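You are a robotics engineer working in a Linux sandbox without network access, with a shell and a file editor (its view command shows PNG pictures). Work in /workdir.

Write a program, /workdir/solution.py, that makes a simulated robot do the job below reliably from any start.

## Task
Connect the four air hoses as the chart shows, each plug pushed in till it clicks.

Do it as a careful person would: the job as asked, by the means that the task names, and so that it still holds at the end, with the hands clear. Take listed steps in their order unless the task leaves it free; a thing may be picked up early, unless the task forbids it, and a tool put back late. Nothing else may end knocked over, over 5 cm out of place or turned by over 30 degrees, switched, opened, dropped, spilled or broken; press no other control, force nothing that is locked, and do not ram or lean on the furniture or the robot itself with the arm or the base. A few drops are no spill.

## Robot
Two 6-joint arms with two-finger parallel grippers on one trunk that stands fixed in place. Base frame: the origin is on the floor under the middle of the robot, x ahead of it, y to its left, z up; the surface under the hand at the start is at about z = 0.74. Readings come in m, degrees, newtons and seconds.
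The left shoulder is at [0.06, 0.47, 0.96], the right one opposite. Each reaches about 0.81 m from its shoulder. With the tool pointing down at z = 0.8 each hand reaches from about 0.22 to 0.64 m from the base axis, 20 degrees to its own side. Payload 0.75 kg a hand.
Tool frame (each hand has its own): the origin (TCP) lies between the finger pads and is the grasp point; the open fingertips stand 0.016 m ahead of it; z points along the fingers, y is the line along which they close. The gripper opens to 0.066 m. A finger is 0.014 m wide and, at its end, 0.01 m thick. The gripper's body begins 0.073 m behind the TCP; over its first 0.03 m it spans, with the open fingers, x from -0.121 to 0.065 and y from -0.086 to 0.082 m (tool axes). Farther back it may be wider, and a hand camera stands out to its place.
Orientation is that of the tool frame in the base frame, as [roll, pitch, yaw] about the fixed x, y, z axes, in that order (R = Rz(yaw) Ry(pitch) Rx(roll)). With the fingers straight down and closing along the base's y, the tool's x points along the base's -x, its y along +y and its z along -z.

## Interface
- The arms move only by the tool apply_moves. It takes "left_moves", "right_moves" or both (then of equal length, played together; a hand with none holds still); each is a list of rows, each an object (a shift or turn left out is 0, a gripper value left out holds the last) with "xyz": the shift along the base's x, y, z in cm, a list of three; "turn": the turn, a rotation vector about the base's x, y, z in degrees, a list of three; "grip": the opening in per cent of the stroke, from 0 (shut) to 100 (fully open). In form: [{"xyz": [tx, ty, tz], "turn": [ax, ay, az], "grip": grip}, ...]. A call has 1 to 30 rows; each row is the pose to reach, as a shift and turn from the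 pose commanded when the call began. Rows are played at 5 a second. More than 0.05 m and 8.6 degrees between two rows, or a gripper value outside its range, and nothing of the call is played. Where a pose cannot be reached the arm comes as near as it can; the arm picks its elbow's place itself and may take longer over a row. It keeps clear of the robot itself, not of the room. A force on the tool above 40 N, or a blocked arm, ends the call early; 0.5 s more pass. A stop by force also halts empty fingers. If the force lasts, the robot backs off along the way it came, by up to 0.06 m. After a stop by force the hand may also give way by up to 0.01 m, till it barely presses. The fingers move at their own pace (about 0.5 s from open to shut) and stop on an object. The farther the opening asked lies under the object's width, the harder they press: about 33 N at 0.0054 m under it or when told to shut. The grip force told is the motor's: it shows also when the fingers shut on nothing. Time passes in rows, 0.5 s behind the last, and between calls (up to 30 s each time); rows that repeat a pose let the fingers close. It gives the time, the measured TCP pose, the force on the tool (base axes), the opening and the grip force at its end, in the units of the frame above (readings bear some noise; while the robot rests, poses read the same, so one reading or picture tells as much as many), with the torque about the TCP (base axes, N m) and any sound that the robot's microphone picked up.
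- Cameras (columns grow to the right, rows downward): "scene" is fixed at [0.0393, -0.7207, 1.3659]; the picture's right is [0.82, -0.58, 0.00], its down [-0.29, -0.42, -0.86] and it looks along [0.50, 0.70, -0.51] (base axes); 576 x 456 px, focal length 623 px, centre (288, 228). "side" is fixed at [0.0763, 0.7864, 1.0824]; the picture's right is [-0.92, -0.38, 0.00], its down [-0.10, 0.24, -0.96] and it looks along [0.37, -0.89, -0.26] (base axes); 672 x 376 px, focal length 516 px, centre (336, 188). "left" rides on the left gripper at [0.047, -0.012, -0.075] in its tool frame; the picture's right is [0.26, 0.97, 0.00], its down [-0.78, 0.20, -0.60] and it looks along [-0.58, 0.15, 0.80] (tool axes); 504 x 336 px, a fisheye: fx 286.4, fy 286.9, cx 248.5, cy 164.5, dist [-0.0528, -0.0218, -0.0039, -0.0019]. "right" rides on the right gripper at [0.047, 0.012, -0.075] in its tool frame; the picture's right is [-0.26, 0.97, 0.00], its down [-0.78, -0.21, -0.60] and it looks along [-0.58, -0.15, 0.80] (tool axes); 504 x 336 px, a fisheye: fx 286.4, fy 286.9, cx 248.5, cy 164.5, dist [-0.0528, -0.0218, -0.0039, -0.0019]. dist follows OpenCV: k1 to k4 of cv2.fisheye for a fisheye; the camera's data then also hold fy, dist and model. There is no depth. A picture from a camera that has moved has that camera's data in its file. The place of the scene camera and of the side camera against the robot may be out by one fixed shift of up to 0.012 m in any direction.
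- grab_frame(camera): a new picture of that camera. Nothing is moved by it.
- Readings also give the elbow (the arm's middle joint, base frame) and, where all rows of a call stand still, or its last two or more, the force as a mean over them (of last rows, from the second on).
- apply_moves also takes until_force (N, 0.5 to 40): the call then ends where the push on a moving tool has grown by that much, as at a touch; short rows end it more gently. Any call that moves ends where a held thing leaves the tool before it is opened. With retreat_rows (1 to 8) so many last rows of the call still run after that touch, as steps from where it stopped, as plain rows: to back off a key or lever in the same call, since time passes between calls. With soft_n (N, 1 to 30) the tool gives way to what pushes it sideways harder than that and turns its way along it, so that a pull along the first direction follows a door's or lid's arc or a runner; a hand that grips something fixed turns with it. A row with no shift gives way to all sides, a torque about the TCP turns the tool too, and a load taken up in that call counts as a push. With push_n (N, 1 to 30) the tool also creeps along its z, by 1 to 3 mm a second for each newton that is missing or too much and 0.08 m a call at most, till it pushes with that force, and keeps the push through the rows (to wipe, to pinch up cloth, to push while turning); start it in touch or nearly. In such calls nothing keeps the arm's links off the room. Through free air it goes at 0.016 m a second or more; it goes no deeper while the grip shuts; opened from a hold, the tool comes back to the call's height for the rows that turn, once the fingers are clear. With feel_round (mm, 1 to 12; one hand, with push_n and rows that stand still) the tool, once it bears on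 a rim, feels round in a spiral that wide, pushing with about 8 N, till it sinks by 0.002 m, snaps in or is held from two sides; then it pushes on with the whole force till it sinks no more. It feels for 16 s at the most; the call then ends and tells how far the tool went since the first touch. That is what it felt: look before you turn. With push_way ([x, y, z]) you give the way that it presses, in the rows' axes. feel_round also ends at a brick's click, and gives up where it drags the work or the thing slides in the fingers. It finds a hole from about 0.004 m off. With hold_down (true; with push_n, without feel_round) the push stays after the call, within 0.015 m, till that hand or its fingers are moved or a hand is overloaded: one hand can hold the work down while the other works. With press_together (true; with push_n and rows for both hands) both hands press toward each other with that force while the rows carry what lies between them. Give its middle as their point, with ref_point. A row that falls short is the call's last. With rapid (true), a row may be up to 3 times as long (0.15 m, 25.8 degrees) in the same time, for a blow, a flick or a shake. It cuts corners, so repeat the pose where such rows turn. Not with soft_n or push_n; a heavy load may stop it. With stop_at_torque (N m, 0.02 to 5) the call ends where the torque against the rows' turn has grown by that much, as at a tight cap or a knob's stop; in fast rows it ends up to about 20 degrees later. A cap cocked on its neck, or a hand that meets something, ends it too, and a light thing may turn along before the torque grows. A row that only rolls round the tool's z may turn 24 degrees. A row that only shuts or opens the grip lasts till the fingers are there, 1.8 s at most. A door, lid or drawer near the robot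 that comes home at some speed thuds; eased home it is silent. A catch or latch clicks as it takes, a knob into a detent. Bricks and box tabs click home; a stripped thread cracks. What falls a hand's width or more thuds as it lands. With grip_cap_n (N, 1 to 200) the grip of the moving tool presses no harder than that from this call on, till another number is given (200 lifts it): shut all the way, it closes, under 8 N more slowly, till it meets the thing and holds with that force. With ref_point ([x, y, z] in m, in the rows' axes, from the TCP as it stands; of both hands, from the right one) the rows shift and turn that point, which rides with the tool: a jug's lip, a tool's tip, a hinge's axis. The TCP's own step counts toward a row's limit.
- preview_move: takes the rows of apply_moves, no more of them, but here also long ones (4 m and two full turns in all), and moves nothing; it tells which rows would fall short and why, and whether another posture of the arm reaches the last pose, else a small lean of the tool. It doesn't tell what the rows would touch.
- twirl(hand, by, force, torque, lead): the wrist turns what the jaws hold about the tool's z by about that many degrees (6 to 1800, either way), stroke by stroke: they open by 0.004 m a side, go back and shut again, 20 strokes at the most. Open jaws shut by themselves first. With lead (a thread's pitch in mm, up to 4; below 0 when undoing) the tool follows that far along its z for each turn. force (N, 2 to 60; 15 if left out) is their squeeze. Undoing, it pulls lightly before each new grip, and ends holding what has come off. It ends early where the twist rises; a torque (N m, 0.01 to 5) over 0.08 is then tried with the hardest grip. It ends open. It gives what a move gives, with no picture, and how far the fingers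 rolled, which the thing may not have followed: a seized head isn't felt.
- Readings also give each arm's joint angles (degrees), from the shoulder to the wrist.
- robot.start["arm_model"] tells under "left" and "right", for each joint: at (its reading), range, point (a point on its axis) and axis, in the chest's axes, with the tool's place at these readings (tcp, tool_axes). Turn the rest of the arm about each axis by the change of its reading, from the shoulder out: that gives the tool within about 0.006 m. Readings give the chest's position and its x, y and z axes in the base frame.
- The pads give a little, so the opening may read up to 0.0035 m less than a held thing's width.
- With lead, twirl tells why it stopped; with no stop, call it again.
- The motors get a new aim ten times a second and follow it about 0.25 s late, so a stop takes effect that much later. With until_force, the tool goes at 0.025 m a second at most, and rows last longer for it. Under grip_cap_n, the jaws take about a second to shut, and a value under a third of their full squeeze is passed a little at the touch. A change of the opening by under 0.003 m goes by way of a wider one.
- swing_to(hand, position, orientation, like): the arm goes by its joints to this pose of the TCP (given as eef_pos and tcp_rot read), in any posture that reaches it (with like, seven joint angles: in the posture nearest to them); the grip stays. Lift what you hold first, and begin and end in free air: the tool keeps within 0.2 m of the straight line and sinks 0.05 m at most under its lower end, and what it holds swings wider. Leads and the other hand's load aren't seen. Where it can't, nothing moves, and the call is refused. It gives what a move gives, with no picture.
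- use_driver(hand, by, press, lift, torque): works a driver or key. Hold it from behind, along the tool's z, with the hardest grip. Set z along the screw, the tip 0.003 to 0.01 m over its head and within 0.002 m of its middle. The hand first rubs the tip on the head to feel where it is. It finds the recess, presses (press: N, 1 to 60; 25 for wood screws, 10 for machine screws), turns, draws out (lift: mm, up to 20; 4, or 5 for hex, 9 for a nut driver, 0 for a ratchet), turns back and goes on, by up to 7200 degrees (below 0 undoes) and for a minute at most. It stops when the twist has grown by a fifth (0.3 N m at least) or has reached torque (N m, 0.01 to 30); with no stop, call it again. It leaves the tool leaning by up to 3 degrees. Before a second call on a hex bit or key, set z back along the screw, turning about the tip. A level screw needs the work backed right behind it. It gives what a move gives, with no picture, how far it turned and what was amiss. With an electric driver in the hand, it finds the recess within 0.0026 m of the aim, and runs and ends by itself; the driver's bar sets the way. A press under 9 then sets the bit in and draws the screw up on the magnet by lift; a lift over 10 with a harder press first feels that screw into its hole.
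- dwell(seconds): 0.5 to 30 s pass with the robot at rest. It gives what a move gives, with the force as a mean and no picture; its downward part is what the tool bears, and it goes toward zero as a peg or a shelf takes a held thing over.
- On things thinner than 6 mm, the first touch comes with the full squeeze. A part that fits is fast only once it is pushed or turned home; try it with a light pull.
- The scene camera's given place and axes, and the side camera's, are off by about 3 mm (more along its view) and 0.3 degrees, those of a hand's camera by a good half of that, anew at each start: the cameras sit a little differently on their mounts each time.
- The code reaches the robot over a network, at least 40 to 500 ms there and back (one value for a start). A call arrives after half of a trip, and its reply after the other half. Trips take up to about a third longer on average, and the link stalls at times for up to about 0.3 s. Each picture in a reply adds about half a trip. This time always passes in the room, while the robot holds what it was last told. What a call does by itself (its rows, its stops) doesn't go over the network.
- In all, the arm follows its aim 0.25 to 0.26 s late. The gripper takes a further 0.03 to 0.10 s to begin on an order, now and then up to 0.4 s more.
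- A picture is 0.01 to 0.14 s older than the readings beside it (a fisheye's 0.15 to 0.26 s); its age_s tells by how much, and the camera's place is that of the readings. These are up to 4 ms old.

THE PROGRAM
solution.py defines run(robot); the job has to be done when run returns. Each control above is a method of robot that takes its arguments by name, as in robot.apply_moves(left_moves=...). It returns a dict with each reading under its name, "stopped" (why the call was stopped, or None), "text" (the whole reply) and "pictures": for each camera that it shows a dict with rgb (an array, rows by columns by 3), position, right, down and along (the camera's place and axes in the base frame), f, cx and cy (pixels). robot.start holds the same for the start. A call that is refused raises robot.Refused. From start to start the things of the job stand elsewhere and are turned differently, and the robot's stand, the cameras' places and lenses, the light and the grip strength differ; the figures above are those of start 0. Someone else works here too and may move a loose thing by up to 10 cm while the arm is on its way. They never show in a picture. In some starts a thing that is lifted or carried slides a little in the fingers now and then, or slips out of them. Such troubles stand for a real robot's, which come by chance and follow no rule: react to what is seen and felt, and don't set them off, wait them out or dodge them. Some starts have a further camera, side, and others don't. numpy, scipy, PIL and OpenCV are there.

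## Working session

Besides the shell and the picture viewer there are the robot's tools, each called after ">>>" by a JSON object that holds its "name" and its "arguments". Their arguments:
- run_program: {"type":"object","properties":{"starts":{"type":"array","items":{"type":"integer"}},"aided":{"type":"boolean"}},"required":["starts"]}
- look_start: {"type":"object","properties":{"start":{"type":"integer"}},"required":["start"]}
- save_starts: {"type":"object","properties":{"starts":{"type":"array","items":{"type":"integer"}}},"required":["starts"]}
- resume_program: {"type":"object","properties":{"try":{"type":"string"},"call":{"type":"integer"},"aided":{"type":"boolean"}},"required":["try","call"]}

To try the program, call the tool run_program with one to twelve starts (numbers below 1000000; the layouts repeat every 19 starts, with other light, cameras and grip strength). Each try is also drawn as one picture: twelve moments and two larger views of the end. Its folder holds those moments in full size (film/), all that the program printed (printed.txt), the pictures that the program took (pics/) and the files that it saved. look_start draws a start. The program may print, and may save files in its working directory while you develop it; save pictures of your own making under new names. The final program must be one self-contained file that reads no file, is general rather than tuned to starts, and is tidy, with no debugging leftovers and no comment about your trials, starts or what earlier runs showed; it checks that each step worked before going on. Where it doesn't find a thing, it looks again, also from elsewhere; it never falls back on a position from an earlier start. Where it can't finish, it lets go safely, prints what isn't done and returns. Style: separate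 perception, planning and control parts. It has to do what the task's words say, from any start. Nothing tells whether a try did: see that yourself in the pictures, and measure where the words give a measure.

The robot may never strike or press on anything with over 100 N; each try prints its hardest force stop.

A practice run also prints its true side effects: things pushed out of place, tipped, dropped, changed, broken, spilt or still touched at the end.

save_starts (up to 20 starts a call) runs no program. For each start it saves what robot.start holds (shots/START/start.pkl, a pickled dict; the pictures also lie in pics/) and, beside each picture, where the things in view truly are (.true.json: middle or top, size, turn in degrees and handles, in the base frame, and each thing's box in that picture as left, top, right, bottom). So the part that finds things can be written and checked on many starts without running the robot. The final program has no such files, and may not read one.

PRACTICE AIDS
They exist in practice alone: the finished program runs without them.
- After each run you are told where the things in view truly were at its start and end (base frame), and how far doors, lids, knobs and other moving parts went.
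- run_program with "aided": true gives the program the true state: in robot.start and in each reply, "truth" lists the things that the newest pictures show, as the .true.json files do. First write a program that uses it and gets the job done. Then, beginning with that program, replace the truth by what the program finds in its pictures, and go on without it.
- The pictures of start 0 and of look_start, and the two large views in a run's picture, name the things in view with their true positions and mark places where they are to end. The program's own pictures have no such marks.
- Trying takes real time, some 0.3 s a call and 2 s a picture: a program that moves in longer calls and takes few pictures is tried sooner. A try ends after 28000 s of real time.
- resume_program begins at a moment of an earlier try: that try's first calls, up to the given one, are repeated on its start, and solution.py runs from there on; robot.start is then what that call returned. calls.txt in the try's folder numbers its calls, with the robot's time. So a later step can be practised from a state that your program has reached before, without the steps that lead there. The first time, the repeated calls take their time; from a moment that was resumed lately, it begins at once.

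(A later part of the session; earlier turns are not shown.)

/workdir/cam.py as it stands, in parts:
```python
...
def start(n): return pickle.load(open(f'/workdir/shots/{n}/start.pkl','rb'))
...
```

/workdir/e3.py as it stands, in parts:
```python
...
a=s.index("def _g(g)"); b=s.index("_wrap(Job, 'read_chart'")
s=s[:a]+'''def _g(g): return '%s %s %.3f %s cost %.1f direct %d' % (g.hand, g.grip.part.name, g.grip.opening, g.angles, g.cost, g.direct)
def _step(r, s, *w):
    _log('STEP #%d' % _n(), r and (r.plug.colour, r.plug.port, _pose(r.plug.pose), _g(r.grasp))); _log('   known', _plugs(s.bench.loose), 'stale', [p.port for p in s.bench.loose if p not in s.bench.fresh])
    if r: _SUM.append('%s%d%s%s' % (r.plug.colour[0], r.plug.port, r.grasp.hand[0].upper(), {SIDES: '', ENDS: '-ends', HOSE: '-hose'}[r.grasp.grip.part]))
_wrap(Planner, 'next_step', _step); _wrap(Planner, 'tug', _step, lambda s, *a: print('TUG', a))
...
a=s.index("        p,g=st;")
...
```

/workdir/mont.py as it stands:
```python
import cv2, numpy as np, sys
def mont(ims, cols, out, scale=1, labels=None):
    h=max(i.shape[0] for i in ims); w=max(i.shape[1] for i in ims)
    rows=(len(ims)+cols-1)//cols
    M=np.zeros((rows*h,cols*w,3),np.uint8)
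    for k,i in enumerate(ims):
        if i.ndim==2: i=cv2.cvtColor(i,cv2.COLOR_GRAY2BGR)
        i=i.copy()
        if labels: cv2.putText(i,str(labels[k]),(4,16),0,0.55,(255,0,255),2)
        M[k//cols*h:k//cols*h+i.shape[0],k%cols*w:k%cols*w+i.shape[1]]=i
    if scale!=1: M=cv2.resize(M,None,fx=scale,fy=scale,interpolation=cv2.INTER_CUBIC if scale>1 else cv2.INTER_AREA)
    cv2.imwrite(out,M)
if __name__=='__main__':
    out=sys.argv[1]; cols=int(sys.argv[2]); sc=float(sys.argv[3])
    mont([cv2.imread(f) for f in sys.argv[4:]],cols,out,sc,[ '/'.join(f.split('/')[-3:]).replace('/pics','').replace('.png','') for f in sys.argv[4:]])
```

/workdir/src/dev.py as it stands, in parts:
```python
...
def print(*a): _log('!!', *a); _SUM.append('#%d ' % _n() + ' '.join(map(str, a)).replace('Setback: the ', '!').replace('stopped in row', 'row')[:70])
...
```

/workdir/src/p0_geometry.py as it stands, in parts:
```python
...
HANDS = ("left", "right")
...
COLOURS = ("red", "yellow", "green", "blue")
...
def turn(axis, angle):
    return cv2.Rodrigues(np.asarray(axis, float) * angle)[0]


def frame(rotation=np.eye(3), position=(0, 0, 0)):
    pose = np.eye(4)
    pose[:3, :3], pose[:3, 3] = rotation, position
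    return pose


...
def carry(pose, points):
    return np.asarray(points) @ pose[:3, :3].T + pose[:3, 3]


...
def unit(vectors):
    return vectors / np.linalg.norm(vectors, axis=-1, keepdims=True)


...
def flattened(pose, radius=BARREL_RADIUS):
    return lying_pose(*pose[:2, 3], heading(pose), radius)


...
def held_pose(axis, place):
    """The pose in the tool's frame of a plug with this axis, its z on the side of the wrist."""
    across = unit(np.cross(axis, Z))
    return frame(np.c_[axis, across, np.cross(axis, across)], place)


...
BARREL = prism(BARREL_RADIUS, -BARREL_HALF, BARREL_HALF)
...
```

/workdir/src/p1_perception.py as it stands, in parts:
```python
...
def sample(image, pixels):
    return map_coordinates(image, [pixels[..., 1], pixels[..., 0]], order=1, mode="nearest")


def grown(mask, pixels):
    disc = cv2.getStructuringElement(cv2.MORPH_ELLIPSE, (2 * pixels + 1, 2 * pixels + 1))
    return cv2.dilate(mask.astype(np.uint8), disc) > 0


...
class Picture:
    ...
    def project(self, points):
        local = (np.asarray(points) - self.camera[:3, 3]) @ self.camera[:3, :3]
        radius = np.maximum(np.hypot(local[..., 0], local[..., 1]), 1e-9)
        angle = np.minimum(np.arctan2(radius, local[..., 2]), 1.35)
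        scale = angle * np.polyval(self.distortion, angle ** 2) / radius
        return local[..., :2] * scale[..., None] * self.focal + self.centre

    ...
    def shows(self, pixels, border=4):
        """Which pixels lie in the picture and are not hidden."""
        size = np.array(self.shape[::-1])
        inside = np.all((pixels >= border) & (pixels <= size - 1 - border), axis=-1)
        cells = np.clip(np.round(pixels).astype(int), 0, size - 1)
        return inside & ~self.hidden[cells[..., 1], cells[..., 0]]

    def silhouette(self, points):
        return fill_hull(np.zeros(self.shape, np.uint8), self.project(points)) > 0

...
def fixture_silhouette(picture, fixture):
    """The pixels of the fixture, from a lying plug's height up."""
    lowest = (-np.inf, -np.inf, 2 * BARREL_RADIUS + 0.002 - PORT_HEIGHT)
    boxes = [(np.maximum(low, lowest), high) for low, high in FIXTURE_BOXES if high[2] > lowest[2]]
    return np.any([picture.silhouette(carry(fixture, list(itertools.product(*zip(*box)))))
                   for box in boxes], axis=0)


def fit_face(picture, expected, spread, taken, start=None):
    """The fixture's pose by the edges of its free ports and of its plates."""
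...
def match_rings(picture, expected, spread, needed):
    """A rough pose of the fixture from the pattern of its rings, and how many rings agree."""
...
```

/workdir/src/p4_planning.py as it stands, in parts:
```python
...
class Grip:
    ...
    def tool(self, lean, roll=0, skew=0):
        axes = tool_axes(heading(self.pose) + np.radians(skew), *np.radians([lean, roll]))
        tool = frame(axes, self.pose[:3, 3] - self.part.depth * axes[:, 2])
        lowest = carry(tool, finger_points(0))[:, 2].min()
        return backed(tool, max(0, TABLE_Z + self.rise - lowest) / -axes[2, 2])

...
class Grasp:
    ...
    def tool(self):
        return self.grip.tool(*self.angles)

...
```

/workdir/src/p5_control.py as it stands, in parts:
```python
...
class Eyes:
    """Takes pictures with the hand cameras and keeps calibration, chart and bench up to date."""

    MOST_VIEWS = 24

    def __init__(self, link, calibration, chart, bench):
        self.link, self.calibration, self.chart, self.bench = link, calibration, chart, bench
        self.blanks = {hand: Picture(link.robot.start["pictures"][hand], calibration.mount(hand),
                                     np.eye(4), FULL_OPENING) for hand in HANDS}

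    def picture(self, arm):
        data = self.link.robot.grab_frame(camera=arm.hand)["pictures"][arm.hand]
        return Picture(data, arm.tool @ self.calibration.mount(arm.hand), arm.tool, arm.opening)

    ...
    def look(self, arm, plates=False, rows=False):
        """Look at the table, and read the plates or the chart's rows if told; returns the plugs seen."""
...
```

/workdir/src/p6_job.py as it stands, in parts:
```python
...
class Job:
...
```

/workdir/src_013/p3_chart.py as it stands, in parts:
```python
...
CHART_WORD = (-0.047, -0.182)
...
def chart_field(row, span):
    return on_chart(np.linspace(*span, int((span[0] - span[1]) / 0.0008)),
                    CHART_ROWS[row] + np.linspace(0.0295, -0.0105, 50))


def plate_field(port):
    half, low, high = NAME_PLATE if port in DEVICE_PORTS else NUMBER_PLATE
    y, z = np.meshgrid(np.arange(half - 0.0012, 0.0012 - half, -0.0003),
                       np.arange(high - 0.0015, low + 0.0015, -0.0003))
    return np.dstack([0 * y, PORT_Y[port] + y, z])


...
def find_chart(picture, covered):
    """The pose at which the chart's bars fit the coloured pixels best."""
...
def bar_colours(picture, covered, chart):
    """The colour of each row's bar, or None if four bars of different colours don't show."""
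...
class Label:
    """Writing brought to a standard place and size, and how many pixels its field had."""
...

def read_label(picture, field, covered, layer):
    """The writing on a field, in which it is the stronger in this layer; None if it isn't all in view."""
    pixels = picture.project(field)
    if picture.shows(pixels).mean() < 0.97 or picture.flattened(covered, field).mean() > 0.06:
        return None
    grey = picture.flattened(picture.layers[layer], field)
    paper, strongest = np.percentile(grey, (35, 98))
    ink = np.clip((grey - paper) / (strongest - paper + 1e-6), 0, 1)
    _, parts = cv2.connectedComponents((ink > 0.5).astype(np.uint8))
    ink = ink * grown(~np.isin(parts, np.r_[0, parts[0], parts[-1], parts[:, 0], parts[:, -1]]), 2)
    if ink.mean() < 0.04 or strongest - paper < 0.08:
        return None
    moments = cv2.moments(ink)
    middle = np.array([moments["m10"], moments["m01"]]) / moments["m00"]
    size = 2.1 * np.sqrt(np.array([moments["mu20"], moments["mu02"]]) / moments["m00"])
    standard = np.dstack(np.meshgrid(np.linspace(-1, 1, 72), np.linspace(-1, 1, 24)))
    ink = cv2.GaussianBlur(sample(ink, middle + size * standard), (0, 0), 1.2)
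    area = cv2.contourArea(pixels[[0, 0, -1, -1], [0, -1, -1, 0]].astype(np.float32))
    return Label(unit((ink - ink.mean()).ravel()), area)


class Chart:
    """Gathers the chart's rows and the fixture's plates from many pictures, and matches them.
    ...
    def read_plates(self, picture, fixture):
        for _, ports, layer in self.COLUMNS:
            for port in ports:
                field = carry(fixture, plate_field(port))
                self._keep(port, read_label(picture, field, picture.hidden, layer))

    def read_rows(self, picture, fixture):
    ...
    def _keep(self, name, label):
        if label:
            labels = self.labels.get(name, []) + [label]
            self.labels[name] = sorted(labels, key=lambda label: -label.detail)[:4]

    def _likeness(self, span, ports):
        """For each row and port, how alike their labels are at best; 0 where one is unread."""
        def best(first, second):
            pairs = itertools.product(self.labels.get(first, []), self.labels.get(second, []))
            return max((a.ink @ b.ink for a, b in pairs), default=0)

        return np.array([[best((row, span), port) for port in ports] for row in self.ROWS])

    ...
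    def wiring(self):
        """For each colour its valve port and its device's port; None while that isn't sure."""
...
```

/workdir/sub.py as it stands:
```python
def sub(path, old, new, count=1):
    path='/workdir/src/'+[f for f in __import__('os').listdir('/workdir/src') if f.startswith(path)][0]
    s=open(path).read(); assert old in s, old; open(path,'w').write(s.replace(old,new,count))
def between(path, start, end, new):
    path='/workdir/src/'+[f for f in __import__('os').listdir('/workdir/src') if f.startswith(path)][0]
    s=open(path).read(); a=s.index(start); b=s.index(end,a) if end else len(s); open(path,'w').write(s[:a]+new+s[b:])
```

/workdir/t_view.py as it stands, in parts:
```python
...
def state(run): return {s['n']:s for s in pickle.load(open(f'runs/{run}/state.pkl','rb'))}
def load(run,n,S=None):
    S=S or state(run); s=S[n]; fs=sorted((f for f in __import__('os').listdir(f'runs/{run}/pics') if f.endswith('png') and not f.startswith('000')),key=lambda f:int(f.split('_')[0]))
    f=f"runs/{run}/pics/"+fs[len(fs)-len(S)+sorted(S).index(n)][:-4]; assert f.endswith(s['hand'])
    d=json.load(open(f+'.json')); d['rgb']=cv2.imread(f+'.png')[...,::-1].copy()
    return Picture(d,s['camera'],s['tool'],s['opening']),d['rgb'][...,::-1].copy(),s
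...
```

```bash
cd /workdir && ls runs/015_start39 runs/015_start39/film; cat runs/015_start39/printed.txt | tail -5; python3 t_view.py 015_start39:203,207,211,215,294,298,302,306,330
```

```text
runs/015_start39:
calls.txt
film
film.png
log.pkl
log.txt
pics
printed.txt
solution.py
state.pkl

runs/015_start39/film:
00_0s.png
01_30s.png
02_72s.png
03_99s.png
04_124s.png
05_159s.png
06_230s.png
07_286s.png
08_358s.png
09_447s.png
10_587s.png
11_707s.png
chart#39 g7R #54 !green plug can't be put in as it is held. lay r1L-ends lay r1L ok b0L ok g7R ok y6R ok b4L ok r5L #208 !red plug can't be put in as it is held. lay #209 !left arm: row 15 (left hand): the force on the tool passed its limit  back r5L #223 !red plug isn't where it was. r5L ok g3R lay g3L ok y2L #300 !left arm: row 14 (left hand): the force on the tool passed its limit  back y2L ok inspect r1L ok inspect t=706
```

View /workdir/v/a.png

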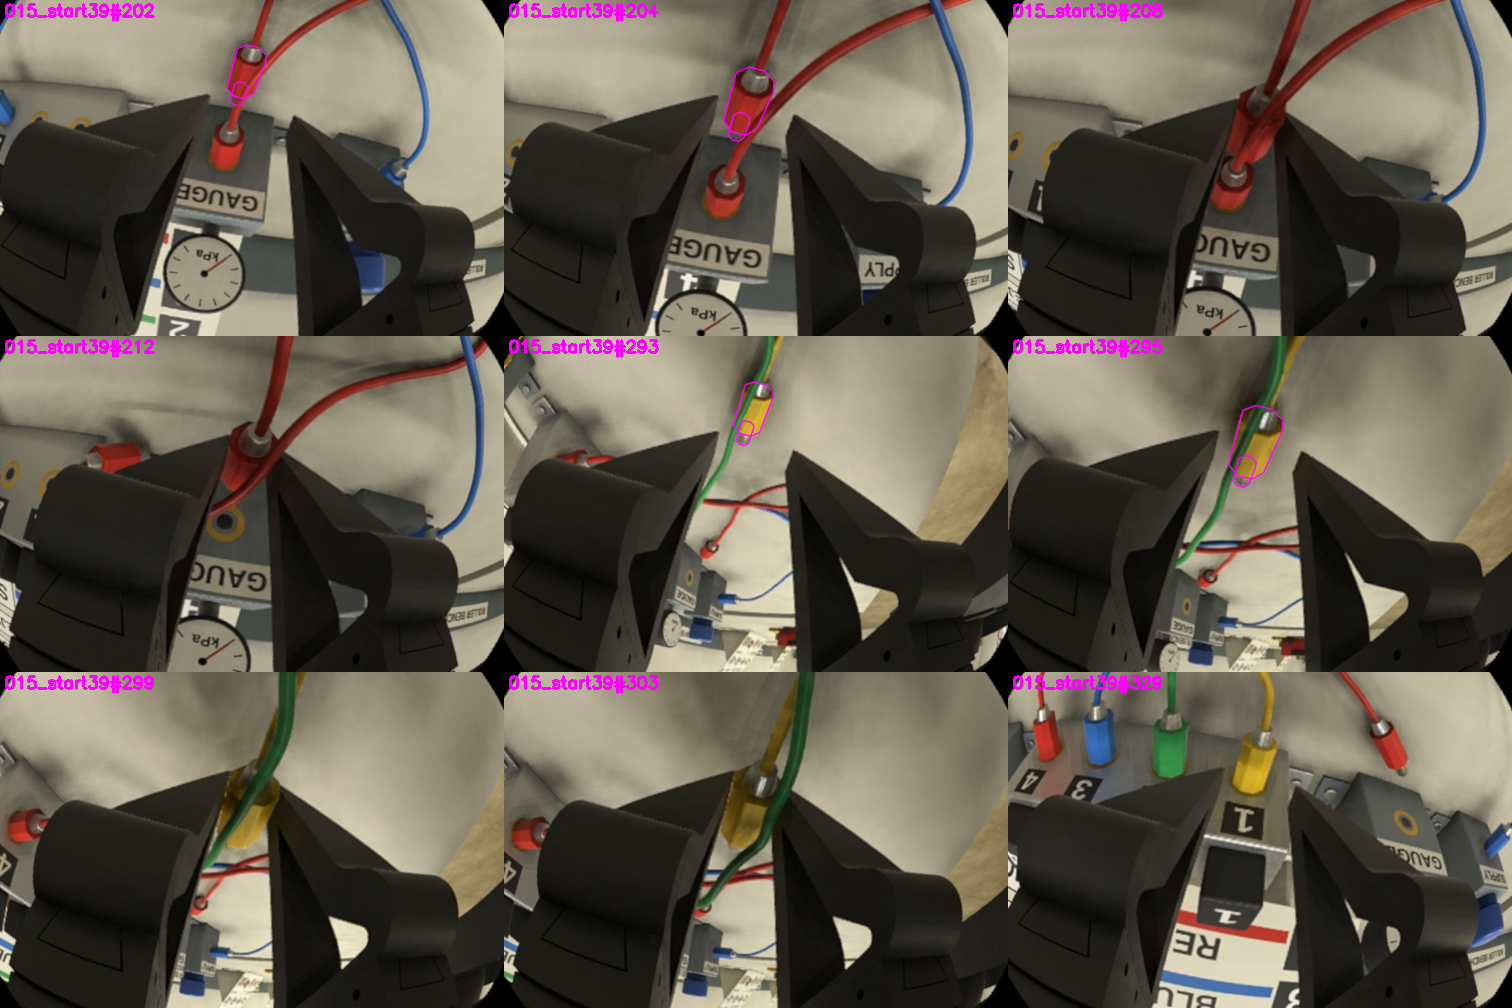

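```bash
cd /workdir && cat t_rec.py mont.py; cat > t_chart2.py <<'E'
from t_view import *
import solution_parts if False else sys
E
cat > t_chart2.py <<'E'
from t_view import *
import sys
G=sys.modules['t_rec'].__dict__ if 'read_label' in sys.modules['t_rec'].__dict__ else None
run=sys.argv[1]; S=state(run); last=int(sys.argv[2]) if len(sys.argv)>2 else 70
rows={}
for n in sorted(S):
    if n>last: break
    pic,im,s=load(run,n,S); fx=s['fixture']
    if s['hold'] is not None: break
    sp=np.diag(np.r_[[0.003]*3,[0.02]*3]**2)
    fit=fit_face(pic,fx,sp,[],None)
    if fit is not None and fit.edges>25:
        for port in (6,7):
            f=carry(fit.pose,plate_field(port)); L=read_label(pic,f,pic.hidden,'dark')
            if L: rows.setdefault(port,[]).append((L.detail,n,pic.flattened(pic.layers['dark'],f),L))
    cov=pic.hidden|fixture_silhouette(pic,fx); pose=find_chart(pic,cov)
    if bar_colours(pic,cov,pose):
        for r in (0,1):
            f=carry(pose,chart_field(r,CHART_WORD)); L=read_label(pic,f,cov,'dark')
            if L: rows.setdefault(r,[]).append((L.detail,n,pic.flattened(pic.layers['dark'],f),L))
ims=[];lab=[]
for k,v in rows.items():
    v=sorted(v,key=lambda t:-t[0])[:6]
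    for i in range(6):
        im=np.zeros((150,216,3),np.uint8)
        if i<len(v):
            d,n,g,L=v[i]; g=(g-g.min())/(np.ptp(g)+1e-6); im[:78]=cv2.resize((g*255).astype(np.uint8),(216,78))[...,None]
            k2=L.ink.reshape(24,72); im[78:]=cv2.resize(((k2-k2.min())/np.ptp(k2)*255).astype(np.uint8),(216,72))[...,None]
            lab.append(f'{k} #{n} {d:.0f}')
        else: lab.append('')
        ims.append(im)
mont(ims,6,'v/a.png',1,lab)
E
python3 t_chart2.py 015_start43
```

```text
import pickle,sys,os
exec(''.join(open('src/'+f).read() for f in sorted(os.listdir('src')) if f[0]=='p'))
np.set_printoptions(precision=2,suppress=True,linewidth=200)
class R: pass
def read_pose(s,h): return frame(Rotation.from_euler('xyz',s[h+'_tcp_rot'],degrees=True).as_matrix(),s[h+'_eef_pos'])
def chains(s):
    chest=frame(nearest_rotation(np.array(s['chest axes']).T),s['chest position']); return {h:Chain(s['arm_model'][h],chest) for h in HANDS}
def moves(run):
    L=pickle.load(open(f'runs/{run}/log.pkl','rb')); ch=chains(L[0][2]); C={h:read_pose(L[0][2],h) for h in HANDS}; out=[]; last=L[0][2]
    for n,(k,a,r) in enumerate(L):
        if k=='swing_to': C[a['hand']]=frame(Rotation.from_euler('xyz',a['orientation'],degrees=True).as_matrix(),a['position'])
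        if k=='apply_moves':
            for h in HANDS:
                if h+'_moves' in a:
                    P=[frame(turn(np.radians(w.get('turn',[0,0,0])),1.0)@C[h][:3,:3],C[h][:3,3]+np.array(w.get('xyz',[0,0,0]))/100) for w in a[h+'_moves']]
                    aims=np.array([ch[h].solve(p) for p in [C[h]]+P]); C[h]=read_pose(r,h) if r['stopped'] else P[-1]
                    out.append(dict(n=n,h=h,aims=aims,q0=ch[h].solve(read_pose(last,h)),q=ch[h].solve(read_pose(r,h)),qr=np.radians(r[h+'_joint angles'])[Chain.JOINTS],F=np.array(r.get(h+'_mean force') or r[h+'_wrist_force']),T=np.array(r[h+'_torque']),ch=ch[h],stopped=r['stopped']))
        if 'left_eef_pos' in r: last=r
    return out
if __name__=='__main__':
    for m in moves(sys.argv[1]):
        if int(sys.argv[2])<=m['n']<=int(sys.argv[3]):
            print(m['n'],m['h'][0],'q',np.degrees(m['q']),'q-qr',np.degrees(m['q']-m['qr']),'dq',np.degrees(m['q']-m['q0']),'lack',np.degrees(m['aims'][-1]-m['q']),m['F'])
import cv2, numpy as np, sys
def mont(ims, cols, out, scale=1, labels=None):
    h=max(i.shape[0] for i in ims); w=max(i.shape[1] for i in ims)
    rows=(len(ims)+cols-1)//cols
    M=np.zeros((rows*h,cols*w,3),np.uint8)
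    for k,i in enumerate(ims):
        if i.ndim==2: i=cv2.cvtColor(i,cv2.COLOR_GRAY2BGR)
        i=i.copy()
        if labels: cv2.putText(i,str(labels[k]),(4,16),0,0.55,(255,0,255),2)
        M[k//cols*h:k//cols*h+i.shape[0],k%cols*w:k%cols*w+i.shape[1]]=i
    if scale!=1: M=cv2.resize(M,None,fx=scale,fy=scale,interpolation=cv2.INTER_CUBIC if scale>1 else cv2.INTER_AREA)
    cv2.imwrite(out,M)
if __name__=='__main__':
    out=sys.argv[1]; cols=int(sys.argv[2]); sc=float(sys.argv[3])
    mont([cv2.imread(f) for f in sys.argv[4:]],cols,out,sc,[ '/'.join(f.split('/')[-3:]).replace('/pics','').replace('.png','') for f in sys.argv[4:]])
```

View /workdir/v/a.png

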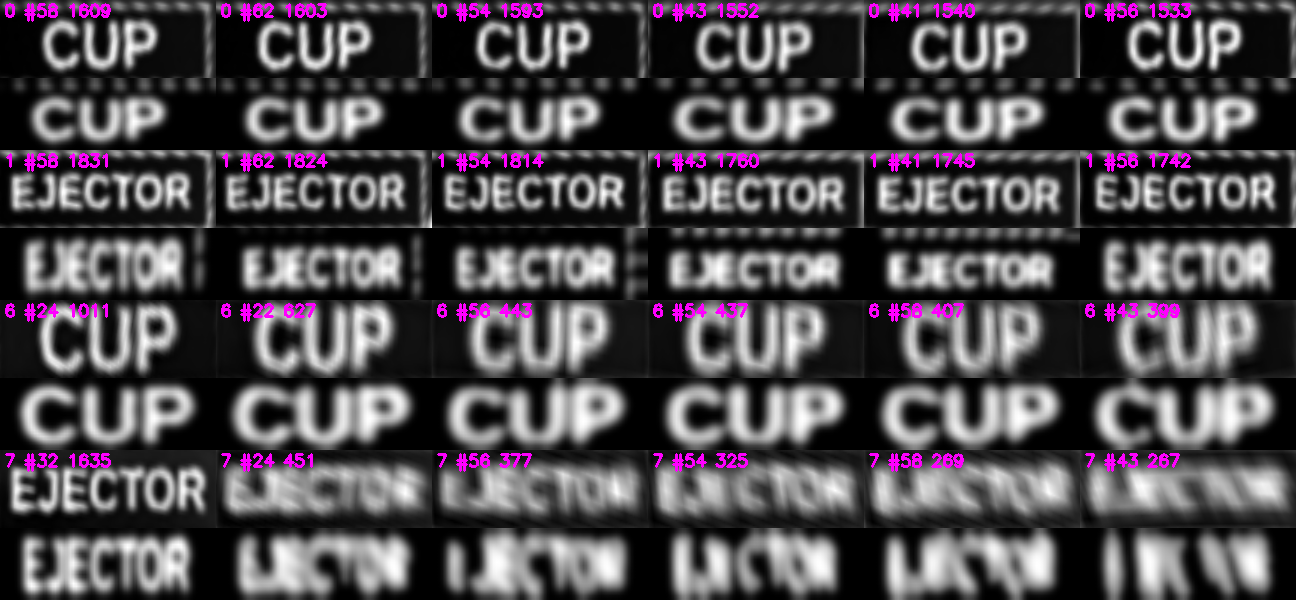

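```bash
cd /workdir && grep -A4 "^CHART" runs/01[345]*/log.txt | awk -F'[][]' '/\[/{print}' | python3 -c "
import sys,re,numpy as np,collections
d=collections.defaultdict(list)
for l in sys.stdin:
    m=re.match(r'(\S+?)/log.txt[-:] ?\[+(.*?)\]',l)
    if m: d[m[1]].append([float(x) for x in m[2].split()])
for k,v in d.items():
    v=np.array(v)
    if v.shape==(4,8): print(k[5:], np.diag(v[:,:4]), v[[0,1,2,3],[6,7,4,5]])
"; cat src/p1_perception.py | sed -n 1,140p
```

```text
013_start21 [0.99 0.97 0.97 0.99] [0.98 0.92 0.93 0.97]
013_start22 [0.99 1.   0.98 0.99] [0.98 0.93 0.95 0.8 ]
013_start25 [0.99 0.99 0.97 0.99] [0.99 0.98 0.99 0.99]
013_start26 [0.99 1.   0.97 0.99] [0.97 0.98 0.93 0.89]
013_start27 [0.99 0.97 0.99 0.99] [0.98 0.99 0.99 0.93]
013_start28 [0.98 0.99 0.97 0.99] [0.92 0.89 0.92 0.84]
013_start29 [0.96 0.98 0.99 0.99] [0.98 0.96 0.98 0.99]
013_start32 [1.   0.99 0.99 0.99] [0.96 0.85 0.96 0.96]
013_start33 [0.97 0.97 0.99 0.99] [0.87 0.88 0.97 0.95]
013_start35 [0.92 0.99 0.99 0.99] [0.98 0.93 0.98 0.96]
013_start37 [0.98 1.   0.96 1.  ] [0.99 0.95 0.99 0.99]
014_start23 [0.95 0.97 0.98 0.99] [0.84 0.85 0.99 0.99]
014_start28 [0.94 0.98 0.97 0.99] [0.98 0.98 0.95 0.96]
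014_start37 [0.98 0.98 0.96 1.  ] [0.99 0.94 0.99 0.99]
015_start35 [0.91 0.99 0.99 0.99] [0.98 0.92 0.98 0.95]
015_start37 [0.98 0.98 0.96 1.  ] [0.99 0.98 0.99 1.  ]
015_start38 [0.99 1.   1.   1.  ] [0.82 0.98 0.97 0.98]
015_start39 [0.98 0.99 0.98 0.99] [0.99 0.97 0.98 0.95]
015_start43 [0.99 1.   0.98 0.99] [0.69 0.81 0.98 0.97]
015_start45 [0.99 0.99 0.98 1.  ] [0.96 0.95 0.97 0.97]
015_start46 [0.99 0.98 0.98 1.  ] [0.99 0.78 0.96 0.99]
015_start48 [0.98 0.98 1.   1.  ] [1.   0.95 0.98 0.98]
# ======================================================================================
# Perception
# ======================================================================================

def sample(image, pixels):
    return map_coordinates(image, [pixels[..., 1], pixels[..., 0]], order=1, mode="nearest")


def grown(mask, pixels):
    disc = cv2.getStructuringElement(cv2.MORPH_ELLIPSE, (2 * pixels + 1, 2 * pixels + 1))
    return cv2.dilate(mask.astype(np.uint8), disc) > 0


def bridged(mask, pixels):
    """The mask with its gaps of up to twice this width filled."""
    return ~grown(~grown(mask, pixels), pixels)


def fill_hull(image, pixels):
    hull = cv2.convexHull(np.round(pixels * 16).astype(np.int32))
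    cv2.fillConvexPoly(image, hull, 1, shift=4)
    return image


class Picture:
    """A hand camera's picture, split into colour layers, with the camera's pose."""

    def __init__(self, data, camera, tool, opening):
        self.camera, self.tool = camera, tool
        self.focal = np.array([data["f"], data.get("fy", data["f"])])
        self.centre = np.array([data["cx"], data["cy"]])
        self.distortion = np.r_[np.asarray(data["dist"])[::-1], 1.0]
        self.shape = data["rgb"].shape[:2]
        self._split_colours(data["rgb"].astype(np.float32))
        self.hidden = self._fingers(opening)

    def _split_colours(self, rgb):
        grey = rgb.mean(axis=2)
        bright = grey > 0.7 * np.percentile(grey, 90)
        rgb = cv2.GaussianBlur(rgb / np.median(rgb[bright], axis=0).astype(np.float32), (0, 0), 0.7)
        red, green, blue = np.moveaxis(rgb, 2, 0)
        self.layers = {"red": red - np.maximum(green, blue),
                       "yellow": np.minimum(red, green) - blue - np.abs(red - green) / 2,
                       "green": green - np.maximum(red, blue),
                       "blue": blue - red,
                       "brass": (red + green) / 2 - blue,
                       "light": rgb.mean(axis=2),
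                       "dark": -rgb.mean(axis=2)}
        self.value = rgb.max(axis=2)
        self.masks, self.traces = {}, {}
        for colour, purity in (("red", 0.33), ("yellow", 0.3), ("green", 0.2), ("blue", 0.42)):
            strength = self.layers[colour] / (purity * (self.value + 0.08))
            glints = bridged(strength > 1, 8) & (strength > 0.35) & (self.value > 0.6)
            self.masks[colour], self.traces[colour] = (strength > 1) | glints, strength > 0.6

    def other_colours(self, colour):
        """The pixels of other hoses and plugs, which may lie in front of one of this colour."""
        others = np.any([self.masks[other] for other in COLOURS if other != colour], axis=0)
        return grown(others, 2) & ~self.masks[colour]

    def _fingers(self, opening):
        region = np.zeros(self.shape, np.uint8)
        for side in (-1, 1):
            sections = carry(self.tool, finger_sections(opening, side))
            steps = np.concatenate([np.linspace(a, b, 4) for a, b in zip(sections, sections[1:])])
            for pair in zip(steps, steps[1:]):
                fill_hull(region, self.project(np.vstack(pair)))
        dark = cv2.morphologyEx((self.value < 0.45).astype(np.uint8), cv2.MORPH_OPEN, np.ones((2, 2)))
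        coloured = np.any(list(self.masks.values()), axis=0)
        return grown(grown(region, 14) & (dark > 0) & ~coloured, 2)

    def project(self, points):
        local = (np.asarray(points) - self.camera[:3, 3]) @ self.camera[:3, :3]
        radius = np.maximum(np.hypot(local[..., 0], local[..., 1]), 1e-9)
        angle = np.minimum(np.arctan2(radius, local[..., 2]), 1.35)
        scale = angle * np.polyval(self.distortion, angle ** 2) / radius
        return local[..., :2] * scale[..., None] * self.focal + self.centre

    def rays(self, pixels):
        flat = (np.asarray(pixels) - self.centre) / self.focal
        radius = angle = np.maximum(np.linalg.norm(flat, axis=-1, keepdims=True), 1e-9)
        for _ in range(10):
            angle = np.minimum(radius / np.polyval(self.distortion, angle ** 2), 1.35)
        local = np.concatenate([flat / radius * np.sin(angle), np.cos(angle)], axis=-1)
        return local @ self.camera[:3, :3].T

    def on_level(self, pixels, height):
        """Where the pixels' rays meet a level plane; far away if they miss it."""
        rays = self.rays(pixels)
        return self.camera[:3, 3] + rays * (height - self.camera[2, 3]) / np.minimum(rays[..., 2:], -0.02)

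    def range_to(self, points):
        return np.linalg.norm(np.asarray(points) - self.camera[:3, 3], axis=-1)

    def size_at(self, points, length):
        """How many pixels this length has at these points."""
        return self.focal[0] * length / self.range_to(points)

    def shows(self, pixels, border=4):
        """Which pixels lie in the picture and are not hidden."""
        size = np.array(self.shape[::-1])
        inside = np.all((pixels >= border) & (pixels <= size - 1 - border), axis=-1)
        cells = np.clip(np.round(pixels).astype(int), 0, size - 1)
        return inside & ~self.hidden[cells[..., 1], cells[..., 0]]

    def silhouette(self, points):
        return fill_hull(np.zeros(self.shape, np.uint8), self.project(points)) > 0

    def flattened(self, image, points):
        """The image resampled on a grid of points."""
        pixels = self.project(points).astype(np.float32)
        return cv2.remap(image.astype(np.float32), pixels[..., 0], pixels[..., 1], cv2.INTER_LINEAR)


# --- fitting models to edges ----------------------------------------------------------

@dataclass
class Fit:
    pose: np.ndarray
    information: np.ndarray
    edges: int
    support: float


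def find_edges(layer, pixels, normals, reach):
    """Offset along each normal and steepness of the nearest place where the layer falls off."""
    steps = np.arange(-reach - 1, reach + 1.01, 0.5)
    profile = sample(layer, pixels[:, None] + steps[None, :, None] * normals[:, None])
    fall, steps = profile[:, :-2] - profile[:, 2:], steps[1:-1]
    rows = np.arange(len(pixels))
    best = (fall * np.exp(-0.6 * (steps / reach) ** 2))[:, 1:-1].argmax(axis=1) + 1
    for _ in range(2):
        climb = np.sign(fall[rows, best + 1] - fall[rows, best - 1]).astype(int)
        higher = fall[rows, best + climb] > fall[rows, best]
        best = np.clip(best + climb * higher, 1, len(steps) - 2)
    before, peak, after = (fall[rows, best + shift] for shift in (-1, 0, 1))
    offset = steps[best] + 0.25 * (before - after) / np.minimum(before - 2 * peak + after, -1e-6)
    return offset, peak * ((peak >= before) & (peak >= after))
```

```bash
cd /workdir && python3 - <<'E'
from sub import *
sub('p3', '''    _, parts = cv2.connectedComponents((ink > 0.5).astype(np.uint8))
    ink = ink * grown(~np.isin(parts, np.r_[0, parts[0], parts[-1], parts[:, 0], parts[:, -1]]), 2)
''', '''    ink = ink * grown(letters(ink > 0.5), 2)
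''')
sub('p3', '''def read_label(picture''', '''def letters(marks):
    """The marks that are letters: those at the field's border, and specks, belong to its frame."""
    _, parts, stats, _ = cv2.connectedComponentsWithStats(marks.astype(np.uint8))
    heights, areas = stats[:, cv2.CC_STAT_HEIGHT], stats[:, cv2.CC_STAT_AREA]
    heights[np.r_[0, parts[0], parts[-1], parts[:, 0], parts[:, -1]]] = 0
    return ((heights > 0.5 * heights.max()) & (areas > 0.12 * heights.max() * heights))[parts]


def read_label(picture''')
E
cat > t_chart3.py <<'E'
from t_view import *
import sys,re,glob
for run in sys.argv[1:]:
    S=state(run); last=int(re.search(r'CHART #(\d+)',open(f'runs/{run}/log.txt').read())[1]); c=Chart(); first=None
    L=open(f'runs/{run}/log.txt').read()
    for k,n in enumerate(sorted(S)):
        if n>last: break
        pic,im,s=load(run,n,S); fx=s['fixture']
        m=re.search(r'#%d locate \w+ \S.*?\((\S+) (\S+) (\S+)\) yaw (\S+)'%n,L)
        fx=frame(turn(Z,np.radians(float(m[4]))),[float(m[i]) for i in (1,2,3)])
        sp=np.diag(np.r_[[0.008]*3,[0.03]*3]**2)
        st=match_rings(pic,fx,sp*4,5)
        fit=fit_face(pic,fx,sp,[],st) if st is not None else None
        if fit is not None and fit.edges>25 and fit.support>.6:
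            c.read_plates(pic,fit.pose)
            if pic.tool[2,3]>0.9: c.read_rows(pic,fit.pose)
        if first is None and c.wiring(): first=n
    v=np.hstack([c._likeness(sp, ports) for sp, ports, _ in c.COLUMNS]); m=np.ones((4,8),bool); m[range(4),range(4)]=0; m[[0,1,2,3],[6,7,4,5]]=0
    print(run,last,first,np.diag(v[:,:4]),v[[0,1,2,3],[6,7,4,5]],'max wrong',v[m].max().round(2),flush=True)
E
(python3 t_chart3.py 015_start43 015_start46 015_start38 014_start23 013_start22 013_start33 > o1.txt 2>&1 &  python3 t_chart3.py 013_start28 013_start32 015_start35 013_start26 015_start39 015_start45 013_start21 > o2.txt 2>&1; wait); cat o1.txt o2.txt
```

```text
015_start43 62 None [0. 0. 0. 0.] [0.99 0.94 0.85 0.99] max wrong 0.74
015_start46 46 None [0.   0.96 0.97 0.  ] [0.99 0.93 0.9  0.99] max wrong 0.74
015_start38 44 36 [0.99 1.   1.   1.  ] [0.99 0.92 0.85 0.98] max wrong 0.82
014_start23 42 40 [0.95 0.97 0.98 0.99] [0.99 0.91 0.9  0.98] max wrong 0.86
013_start22 39 None [0.   0.94 0.99 0.  ] [0. 0. 0. 0.] max wrong 0.81
013_start33 52 None [0.   0.97 0.99 0.  ] [0.99 0.92 0.92 0.99] max wrong 0.77
013_start28 32 None [0.   0.99 0.97 0.99] [0.5  0.88 0.81 0.88] max wrong 0.81
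013_start32 36 None [0. 0. 0. 0.] [0.98 0.89 0.93 0.95] max wrong 0.73
015_start35 45 None [0. 0. 0. 0.] [0.99 0.92 0.88 0.93] max wrong 0.7
013_start26 36 None [0.   0.98 0.97 0.  ] [0.   0.94 0.84 0.97] max wrong 0.78
015_start39 39 None [0.   0.   0.97 0.  ] [0. 0. 0. 0.] max wrong 0.81
015_start45 43 None [0.96 0.99 0.97 0.  ] [0.93 0.   0.   0.  ] max wrong 0.85
013_start21 36 None [0. 0. 0. 0.] [0.97 0.93 0.84 0.96] max wrong 0.72
```

```bash
cd /workdir && cat > t_chart3.py <<'E'
from t_view import *
import sys,re,glob,t_rec
class FakeRobot:
    class Refused(Exception): pass
def replay(run,last):
    L=pickle.load(open(f'runs/{run}/log.pkl','rb')); S=state(run)
    fs=sorted((f for f in os.listdir(f'runs/{run}/pics') if f.endswith('png') and not f.startswith('000')),key=lambda f:int(f.split('_')[0]))
    rb=FakeRobot(); rb.start=L[0][2]
    for h in HANDS: rb.start['pictures'][h]['rgb']=np.full((336,504,3),128,np.uint8)
    job=Job(rb); out=[]
    job.chart.read_plates=lambda p,f: out.append(('p',p,f)); job.chart.read_rows=lambda p,f: out.append(('r',p,f))
    job.bench.update=lambda p,f: []
    for n,(k,a,r) in enumerate(L[:last+1]):
        if k!='grab_frame':
            if 'left_eef_pos' in r: job.link.readings=r
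            continue
        h=a['camera']; f=fs[len(fs)-len(S)+sorted(S).index(n)]
        r['pictures'][h]['rgb']=cv2.imread(f'runs/{run}/pics/'+f)[...,::-1].copy(); rb.grab_frame=lambda camera: r
        arm=job.hands.arms[h]; job.eyes.look(arm,plates=True,rows=arm.tool[2,3]>0.935 or n>33)
    crops=[]
    for kind,p,fx in out:
        if kind=='p':
            for _,ports,layer in Chart.COLUMNS:
                for port in ports: crops.append((port,layer,p,carry(fx,plate_field(port)),p.hidden))
        else:
            cov=p.hidden|fixture_silhouette(p,fx); pose=find_chart(p,cov)
            if bar_colours(p,cov,pose):
                for row,(span,_,layer) in itertools.product(range(4),Chart.COLUMNS): crops.append(((row,span),layer,p,carry(pose,chart_field(row,span)),cov))
    res=[]
    for name,layer,p,field,cov in crops:
        px=p.project(field)
        if p.shows(px).mean()<0.97 or p.flattened(cov,field).mean()>0.06: continue
        res.append((name,p.flattened(p.layers[layer],field),cv2.contourArea(px[[0,0,-1,-1],[0,-1,-1,0]].astype(np.float32))))
    return res
os.makedirs('crops',exist_ok=True)
for run in sys.argv[1:]:
    last=int(re.search(r'CHART #(\d+)',open(f'runs/{run}/log.txt').read())[1])
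    pickle.dump(replay(run,last),open(f'crops/{run}.pkl','wb'))
E
R=$(ls runs | grep "^01[345]_"); A=$(echo "$R" | awk 'NR%2'); B=$(echo "$R" | awk 'NR%2==0'); export OMP_NUM_THREADS=1; (timeout 560 python3 t_chart3.py $A > o1.txt 2>&1 &  timeout 560 python3 t_chart3.py $B > o2.txt 2>&1; wait); tail -3 o1.txt o2.txt; ls crops | wc -l
```

```text
12tail: option used in invalid context -- 3
```

```bash
cd /workdir && cat o1.txt o2.txt | tail -n 4; ls crops; export OMP_NUM_THREADS=1; (timeout 560 python3 t_chart3.py 015_start43 015_start38 015_start35 014_start28 015_start48 > o1.txt 2>&1 &  timeout 560 python3 t_chart3.py 015_start46 015_start39 015_start45 015_start37 > o2.txt 2>&1; wait); ls crops | wc -l
```

```text
  File "/workdir/t_chart3.py", line 37, in <module>
    last=int(re.search(r'CHART #(\d+)',open(f'runs/{run}/log.txt').read())[1])
             ~~~~~~~~~~~~~~~~~~~~~~~~~~~~~~~~~~~~~~~~~~~~~~~~~~~~~~~~~~~~~^^^
TypeError: 'NoneType' object is not subscriptable
013_start21.pkl
013_start22.pkl
013_start25.pkl
013_start27.pkl
013_start29.pkl
013_start33.pkl
013_start37.pkl
014_start28.pkl
015_start35.pkl
015_start38.pkl
015_start43.pkl
015_start46.pkl
16
```

```bash
cd /workdir && cat > t_chart4.py <<'E'
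from t_rec import *
import glob
def old(marks):
    _, parts = cv2.connectedComponents(marks.astype(np.uint8))
    return ~np.isin(parts, np.r_[0, parts[0], parts[-1], parts[:, 0], parts[:, -1]])
def band(marks):
    _, parts, stats, _ = cv2.connectedComponentsWithStats(marks.astype(np.uint8))
    heights = stats[:, cv2.CC_STAT_HEIGHT].copy(); heights[np.r_[0, parts[0], parts[-1], parts[:, 0], parts[:, -1]]] = 0
    return (heights > 0.5 * heights.max())[parts]
def band4(marks):
    _, parts, stats, _ = cv2.connectedComponentsWithStats(marks.astype(np.uint8))
    heights = stats[:, cv2.CC_STAT_HEIGHT].copy(); heights[np.r_[0, parts[0], parts[-1], parts[:, 0], parts[:, -1]]] = 0
    return (heights > 0.35 * heights.max())[parts]
def lab(grey,area,f):
    paper, strongest = np.percentile(grey, (35, 98))
    ink = np.clip((grey - paper) / (strongest - paper + 1e-6), 0, 1)
    ink = ink*grown(f(ink>0.5),2)
    if ink.mean() < 0.04 or strongest - paper < 0.08: return None
    moments = cv2.moments(ink)
    middle = np.array([moments["m10"], moments["m01"]]) / moments["m00"]
    size = 2.1 * np.sqrt(np.array([moments["mu20"], moments["mu02"]]) / moments["m00"])
    standard = np.dstack(np.meshgrid(np.linspace(-1, 1, 72), np.linspace(-1, 1, 24)))
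    ink = cv2.GaussianBlur(sample(ink, middle + size * standard), (0, 0), 1.2)
    return Label(unit((ink - ink.mean()).ravel()), area)
for fn in sorted(glob.glob('crops/*.pkl')):
    C=pickle.load(open(fn,'rb')); s=fn[6:-4]
    for f in (old,band,letters):
        c=Chart()
        for name,g,a in C: c._keep(name,lab(g,a,f))
        v=np.hstack([c._likeness(sp, ports) for sp, ports, _ in c.COLUMNS]); m=np.ones((4,8),bool); m[range(4),range(4)]=0; m[[0,1,2,3],[6,7,4,5]]=0
        s+=' | %.2f %s'%(np.diag(v[:,:4]).min(),v[[0,1,2,3],[6,7,4,5]])
    print(s)
E
python3 t_chart4.py
```

```text
013_start21 | 0.97 [0.98 0.92 0.94 0.97] | 0.97 [0.98 0.92 0.97 0.97] | 0.97 [0.98 0.92 0.97 0.97]
013_start22 | 0.98 [0.97 0.93 0.95 0.79] | 0.98 [0.98 0.93 0.95 0.79] | 0.98 [0.98 0.93 0.95 0.79]
013_start25 | 0.97 [0.99 0.98 0.98 0.99] | 0.97 [0.99 0.98 0.98 0.99] | 0.97 [0.99 0.98 0.98 0.99]
013_start27 | 0.97 [0.98 0.99 0.99 0.93] | 0.97 [0.98 0.99 0.99 0.93] | 0.97 [0.98 0.99 0.99 0.93]
013_start29 | 0.97 [0.98 0.96 0.98 0.99] | 0.97 [0.99 0.96 0.98 0.99] | 0.97 [0.99 0.96 0.98 0.99]
013_start33 | 0.97 [0.88 0.88 0.98 0.95] | 0.97 [0.99 0.92 0.99 1.  ] | 0.97 [0.99 0.92 0.99 1.  ]
013_start37 | 0.96 [0.99 0.95 0.99 0.99] | 0.96 [0.99 0.95 0.99 0.99] | 0.96 [0.99 0.95 0.99 0.99]
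014_start28 | 0.94 [0.98 0.98 0.95 0.96] | 0.94 [0.98 0.98 0.96 0.96] | 0.94 [0.98 0.98 0.96 0.96]
015_start35 | 0.91 [0.98 0.92 0.98 0.95] | 0.91 [0.99 0.94 0.98 0.94] | 0.91 [0.99 0.94 0.98 0.94]
015_start37 | 0.96 [0.99 0.98 0.99 1.  ] | 0.96 [0.99 0.98 0.99 1.  ] | 0.96 [0.99 0.98 0.99 1.  ]
015_start38 | 0.99 [0.82 0.98 0.97 0.98] | 0.99 [0.99 0.98 0.98 0.98] | 0.99 [0.99 0.98 0.98 0.98]
015_start39 | 0.98 [0.99 0.97 0.98 0.95] | 0.98 [0.99 0.97 0.98 0.97] | 0.98 [0.99 0.97 0.98 0.97]
015_start43 | 0.98 [0.69 0.81 0.98 0.97] | 0.98 [0.99 0.98 0.98 0.98] | 0.98 [0.99 0.98 0.99 0.98]
015_start45 | 0.98 [0.96 0.95 0.97 0.97] | 0.98 [0.98 0.97 0.97 0.97] | 0.98 [0.98 0.97 0.97 0.97]
015_start46 | 0.98 [0.99 0.78 0.96 0.99] | 0.98 [0.99 0.97 0.97 0.99] | 0.98 [0.99 0.97 0.97 0.99]
015_start48 | 0.98 [1.   0.95 0.98 0.98] | 0.98 [1.   0.98 0.98 0.98] | 0.98 [1.   0.98 0.98 0.98]
```

```bash
cd /workdir && cat > t_snare.py <<'E'
from t_view import *
import glob,re
out=[]
for run in sys.argv[1:]:
    S=state(run); ns=sorted(S); L=open(f'runs/{run}/log.txt').read()
    for a,n in zip(ns,ns[1:]):
        if S[n]['hold'] is not None and S[a]['hold'] is None:
            pic,im,s=load(run,n,S)
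            m=re.search(r'#%d held \[(.*?)\] lean (\S+)'%n,L)
            if not m: continue
            le=np.radians(float(m[2])); held=held_pose(np.array([-np.cos(le),0,np.sin(le)]),np.array([float(x) for x in m[1].split()])/1000)
            sil=pic.silhouette(carry(pic.tool@held,BARREL))&~pic.hidden
            sh=sorted((pic.masks[c][sil].mean() for c in COLOURS),reverse=True)
            out.append((sh[1],run,n,im))
out.sort(key=lambda t:-t[0]); print(len(out),[(round(o[0],3),o[1][4:],o[2]) for o in out[:16]])
mont([o[3][:230,100:400] for o in out[:15]],5,'v/a.png',1,['%s#%d %.2f'%(o[1][2:],o[2],o[0]) for o in out[:15]])
E
OMP_NUM_THREADS=1 python3 t_snare.py $(ls runs | grep "^01[345]_" | grep -v "013_start23\|start43")
```

```text
238 [(np.float64(0.255), 'start32', 156), (np.float64(0.207), 'start39', 299), (np.float64(0.181), 'start21', 281), (np.float64(0.163), 'start29', 205), (np.float64(0.006), 'start35', 219), (np.float64(0.003), 'start37', 292), (np.float64(0.003), 'start37', 304), (np.float64(0.002), 'start45', 231), (np.float64(0.001), 'start23', 172), (np.float64(0.001), 'start38', 253), (np.float64(0.0), 'start21', 347), (np.float64(0.0), 'start37', 283), (np.float64(0.0), 'start28', 239), (np.float64(0.0), 'start46', 256), (np.float64(0.0), 'start35', 296), (np.float64(0.0), 'start21', 48)]
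```

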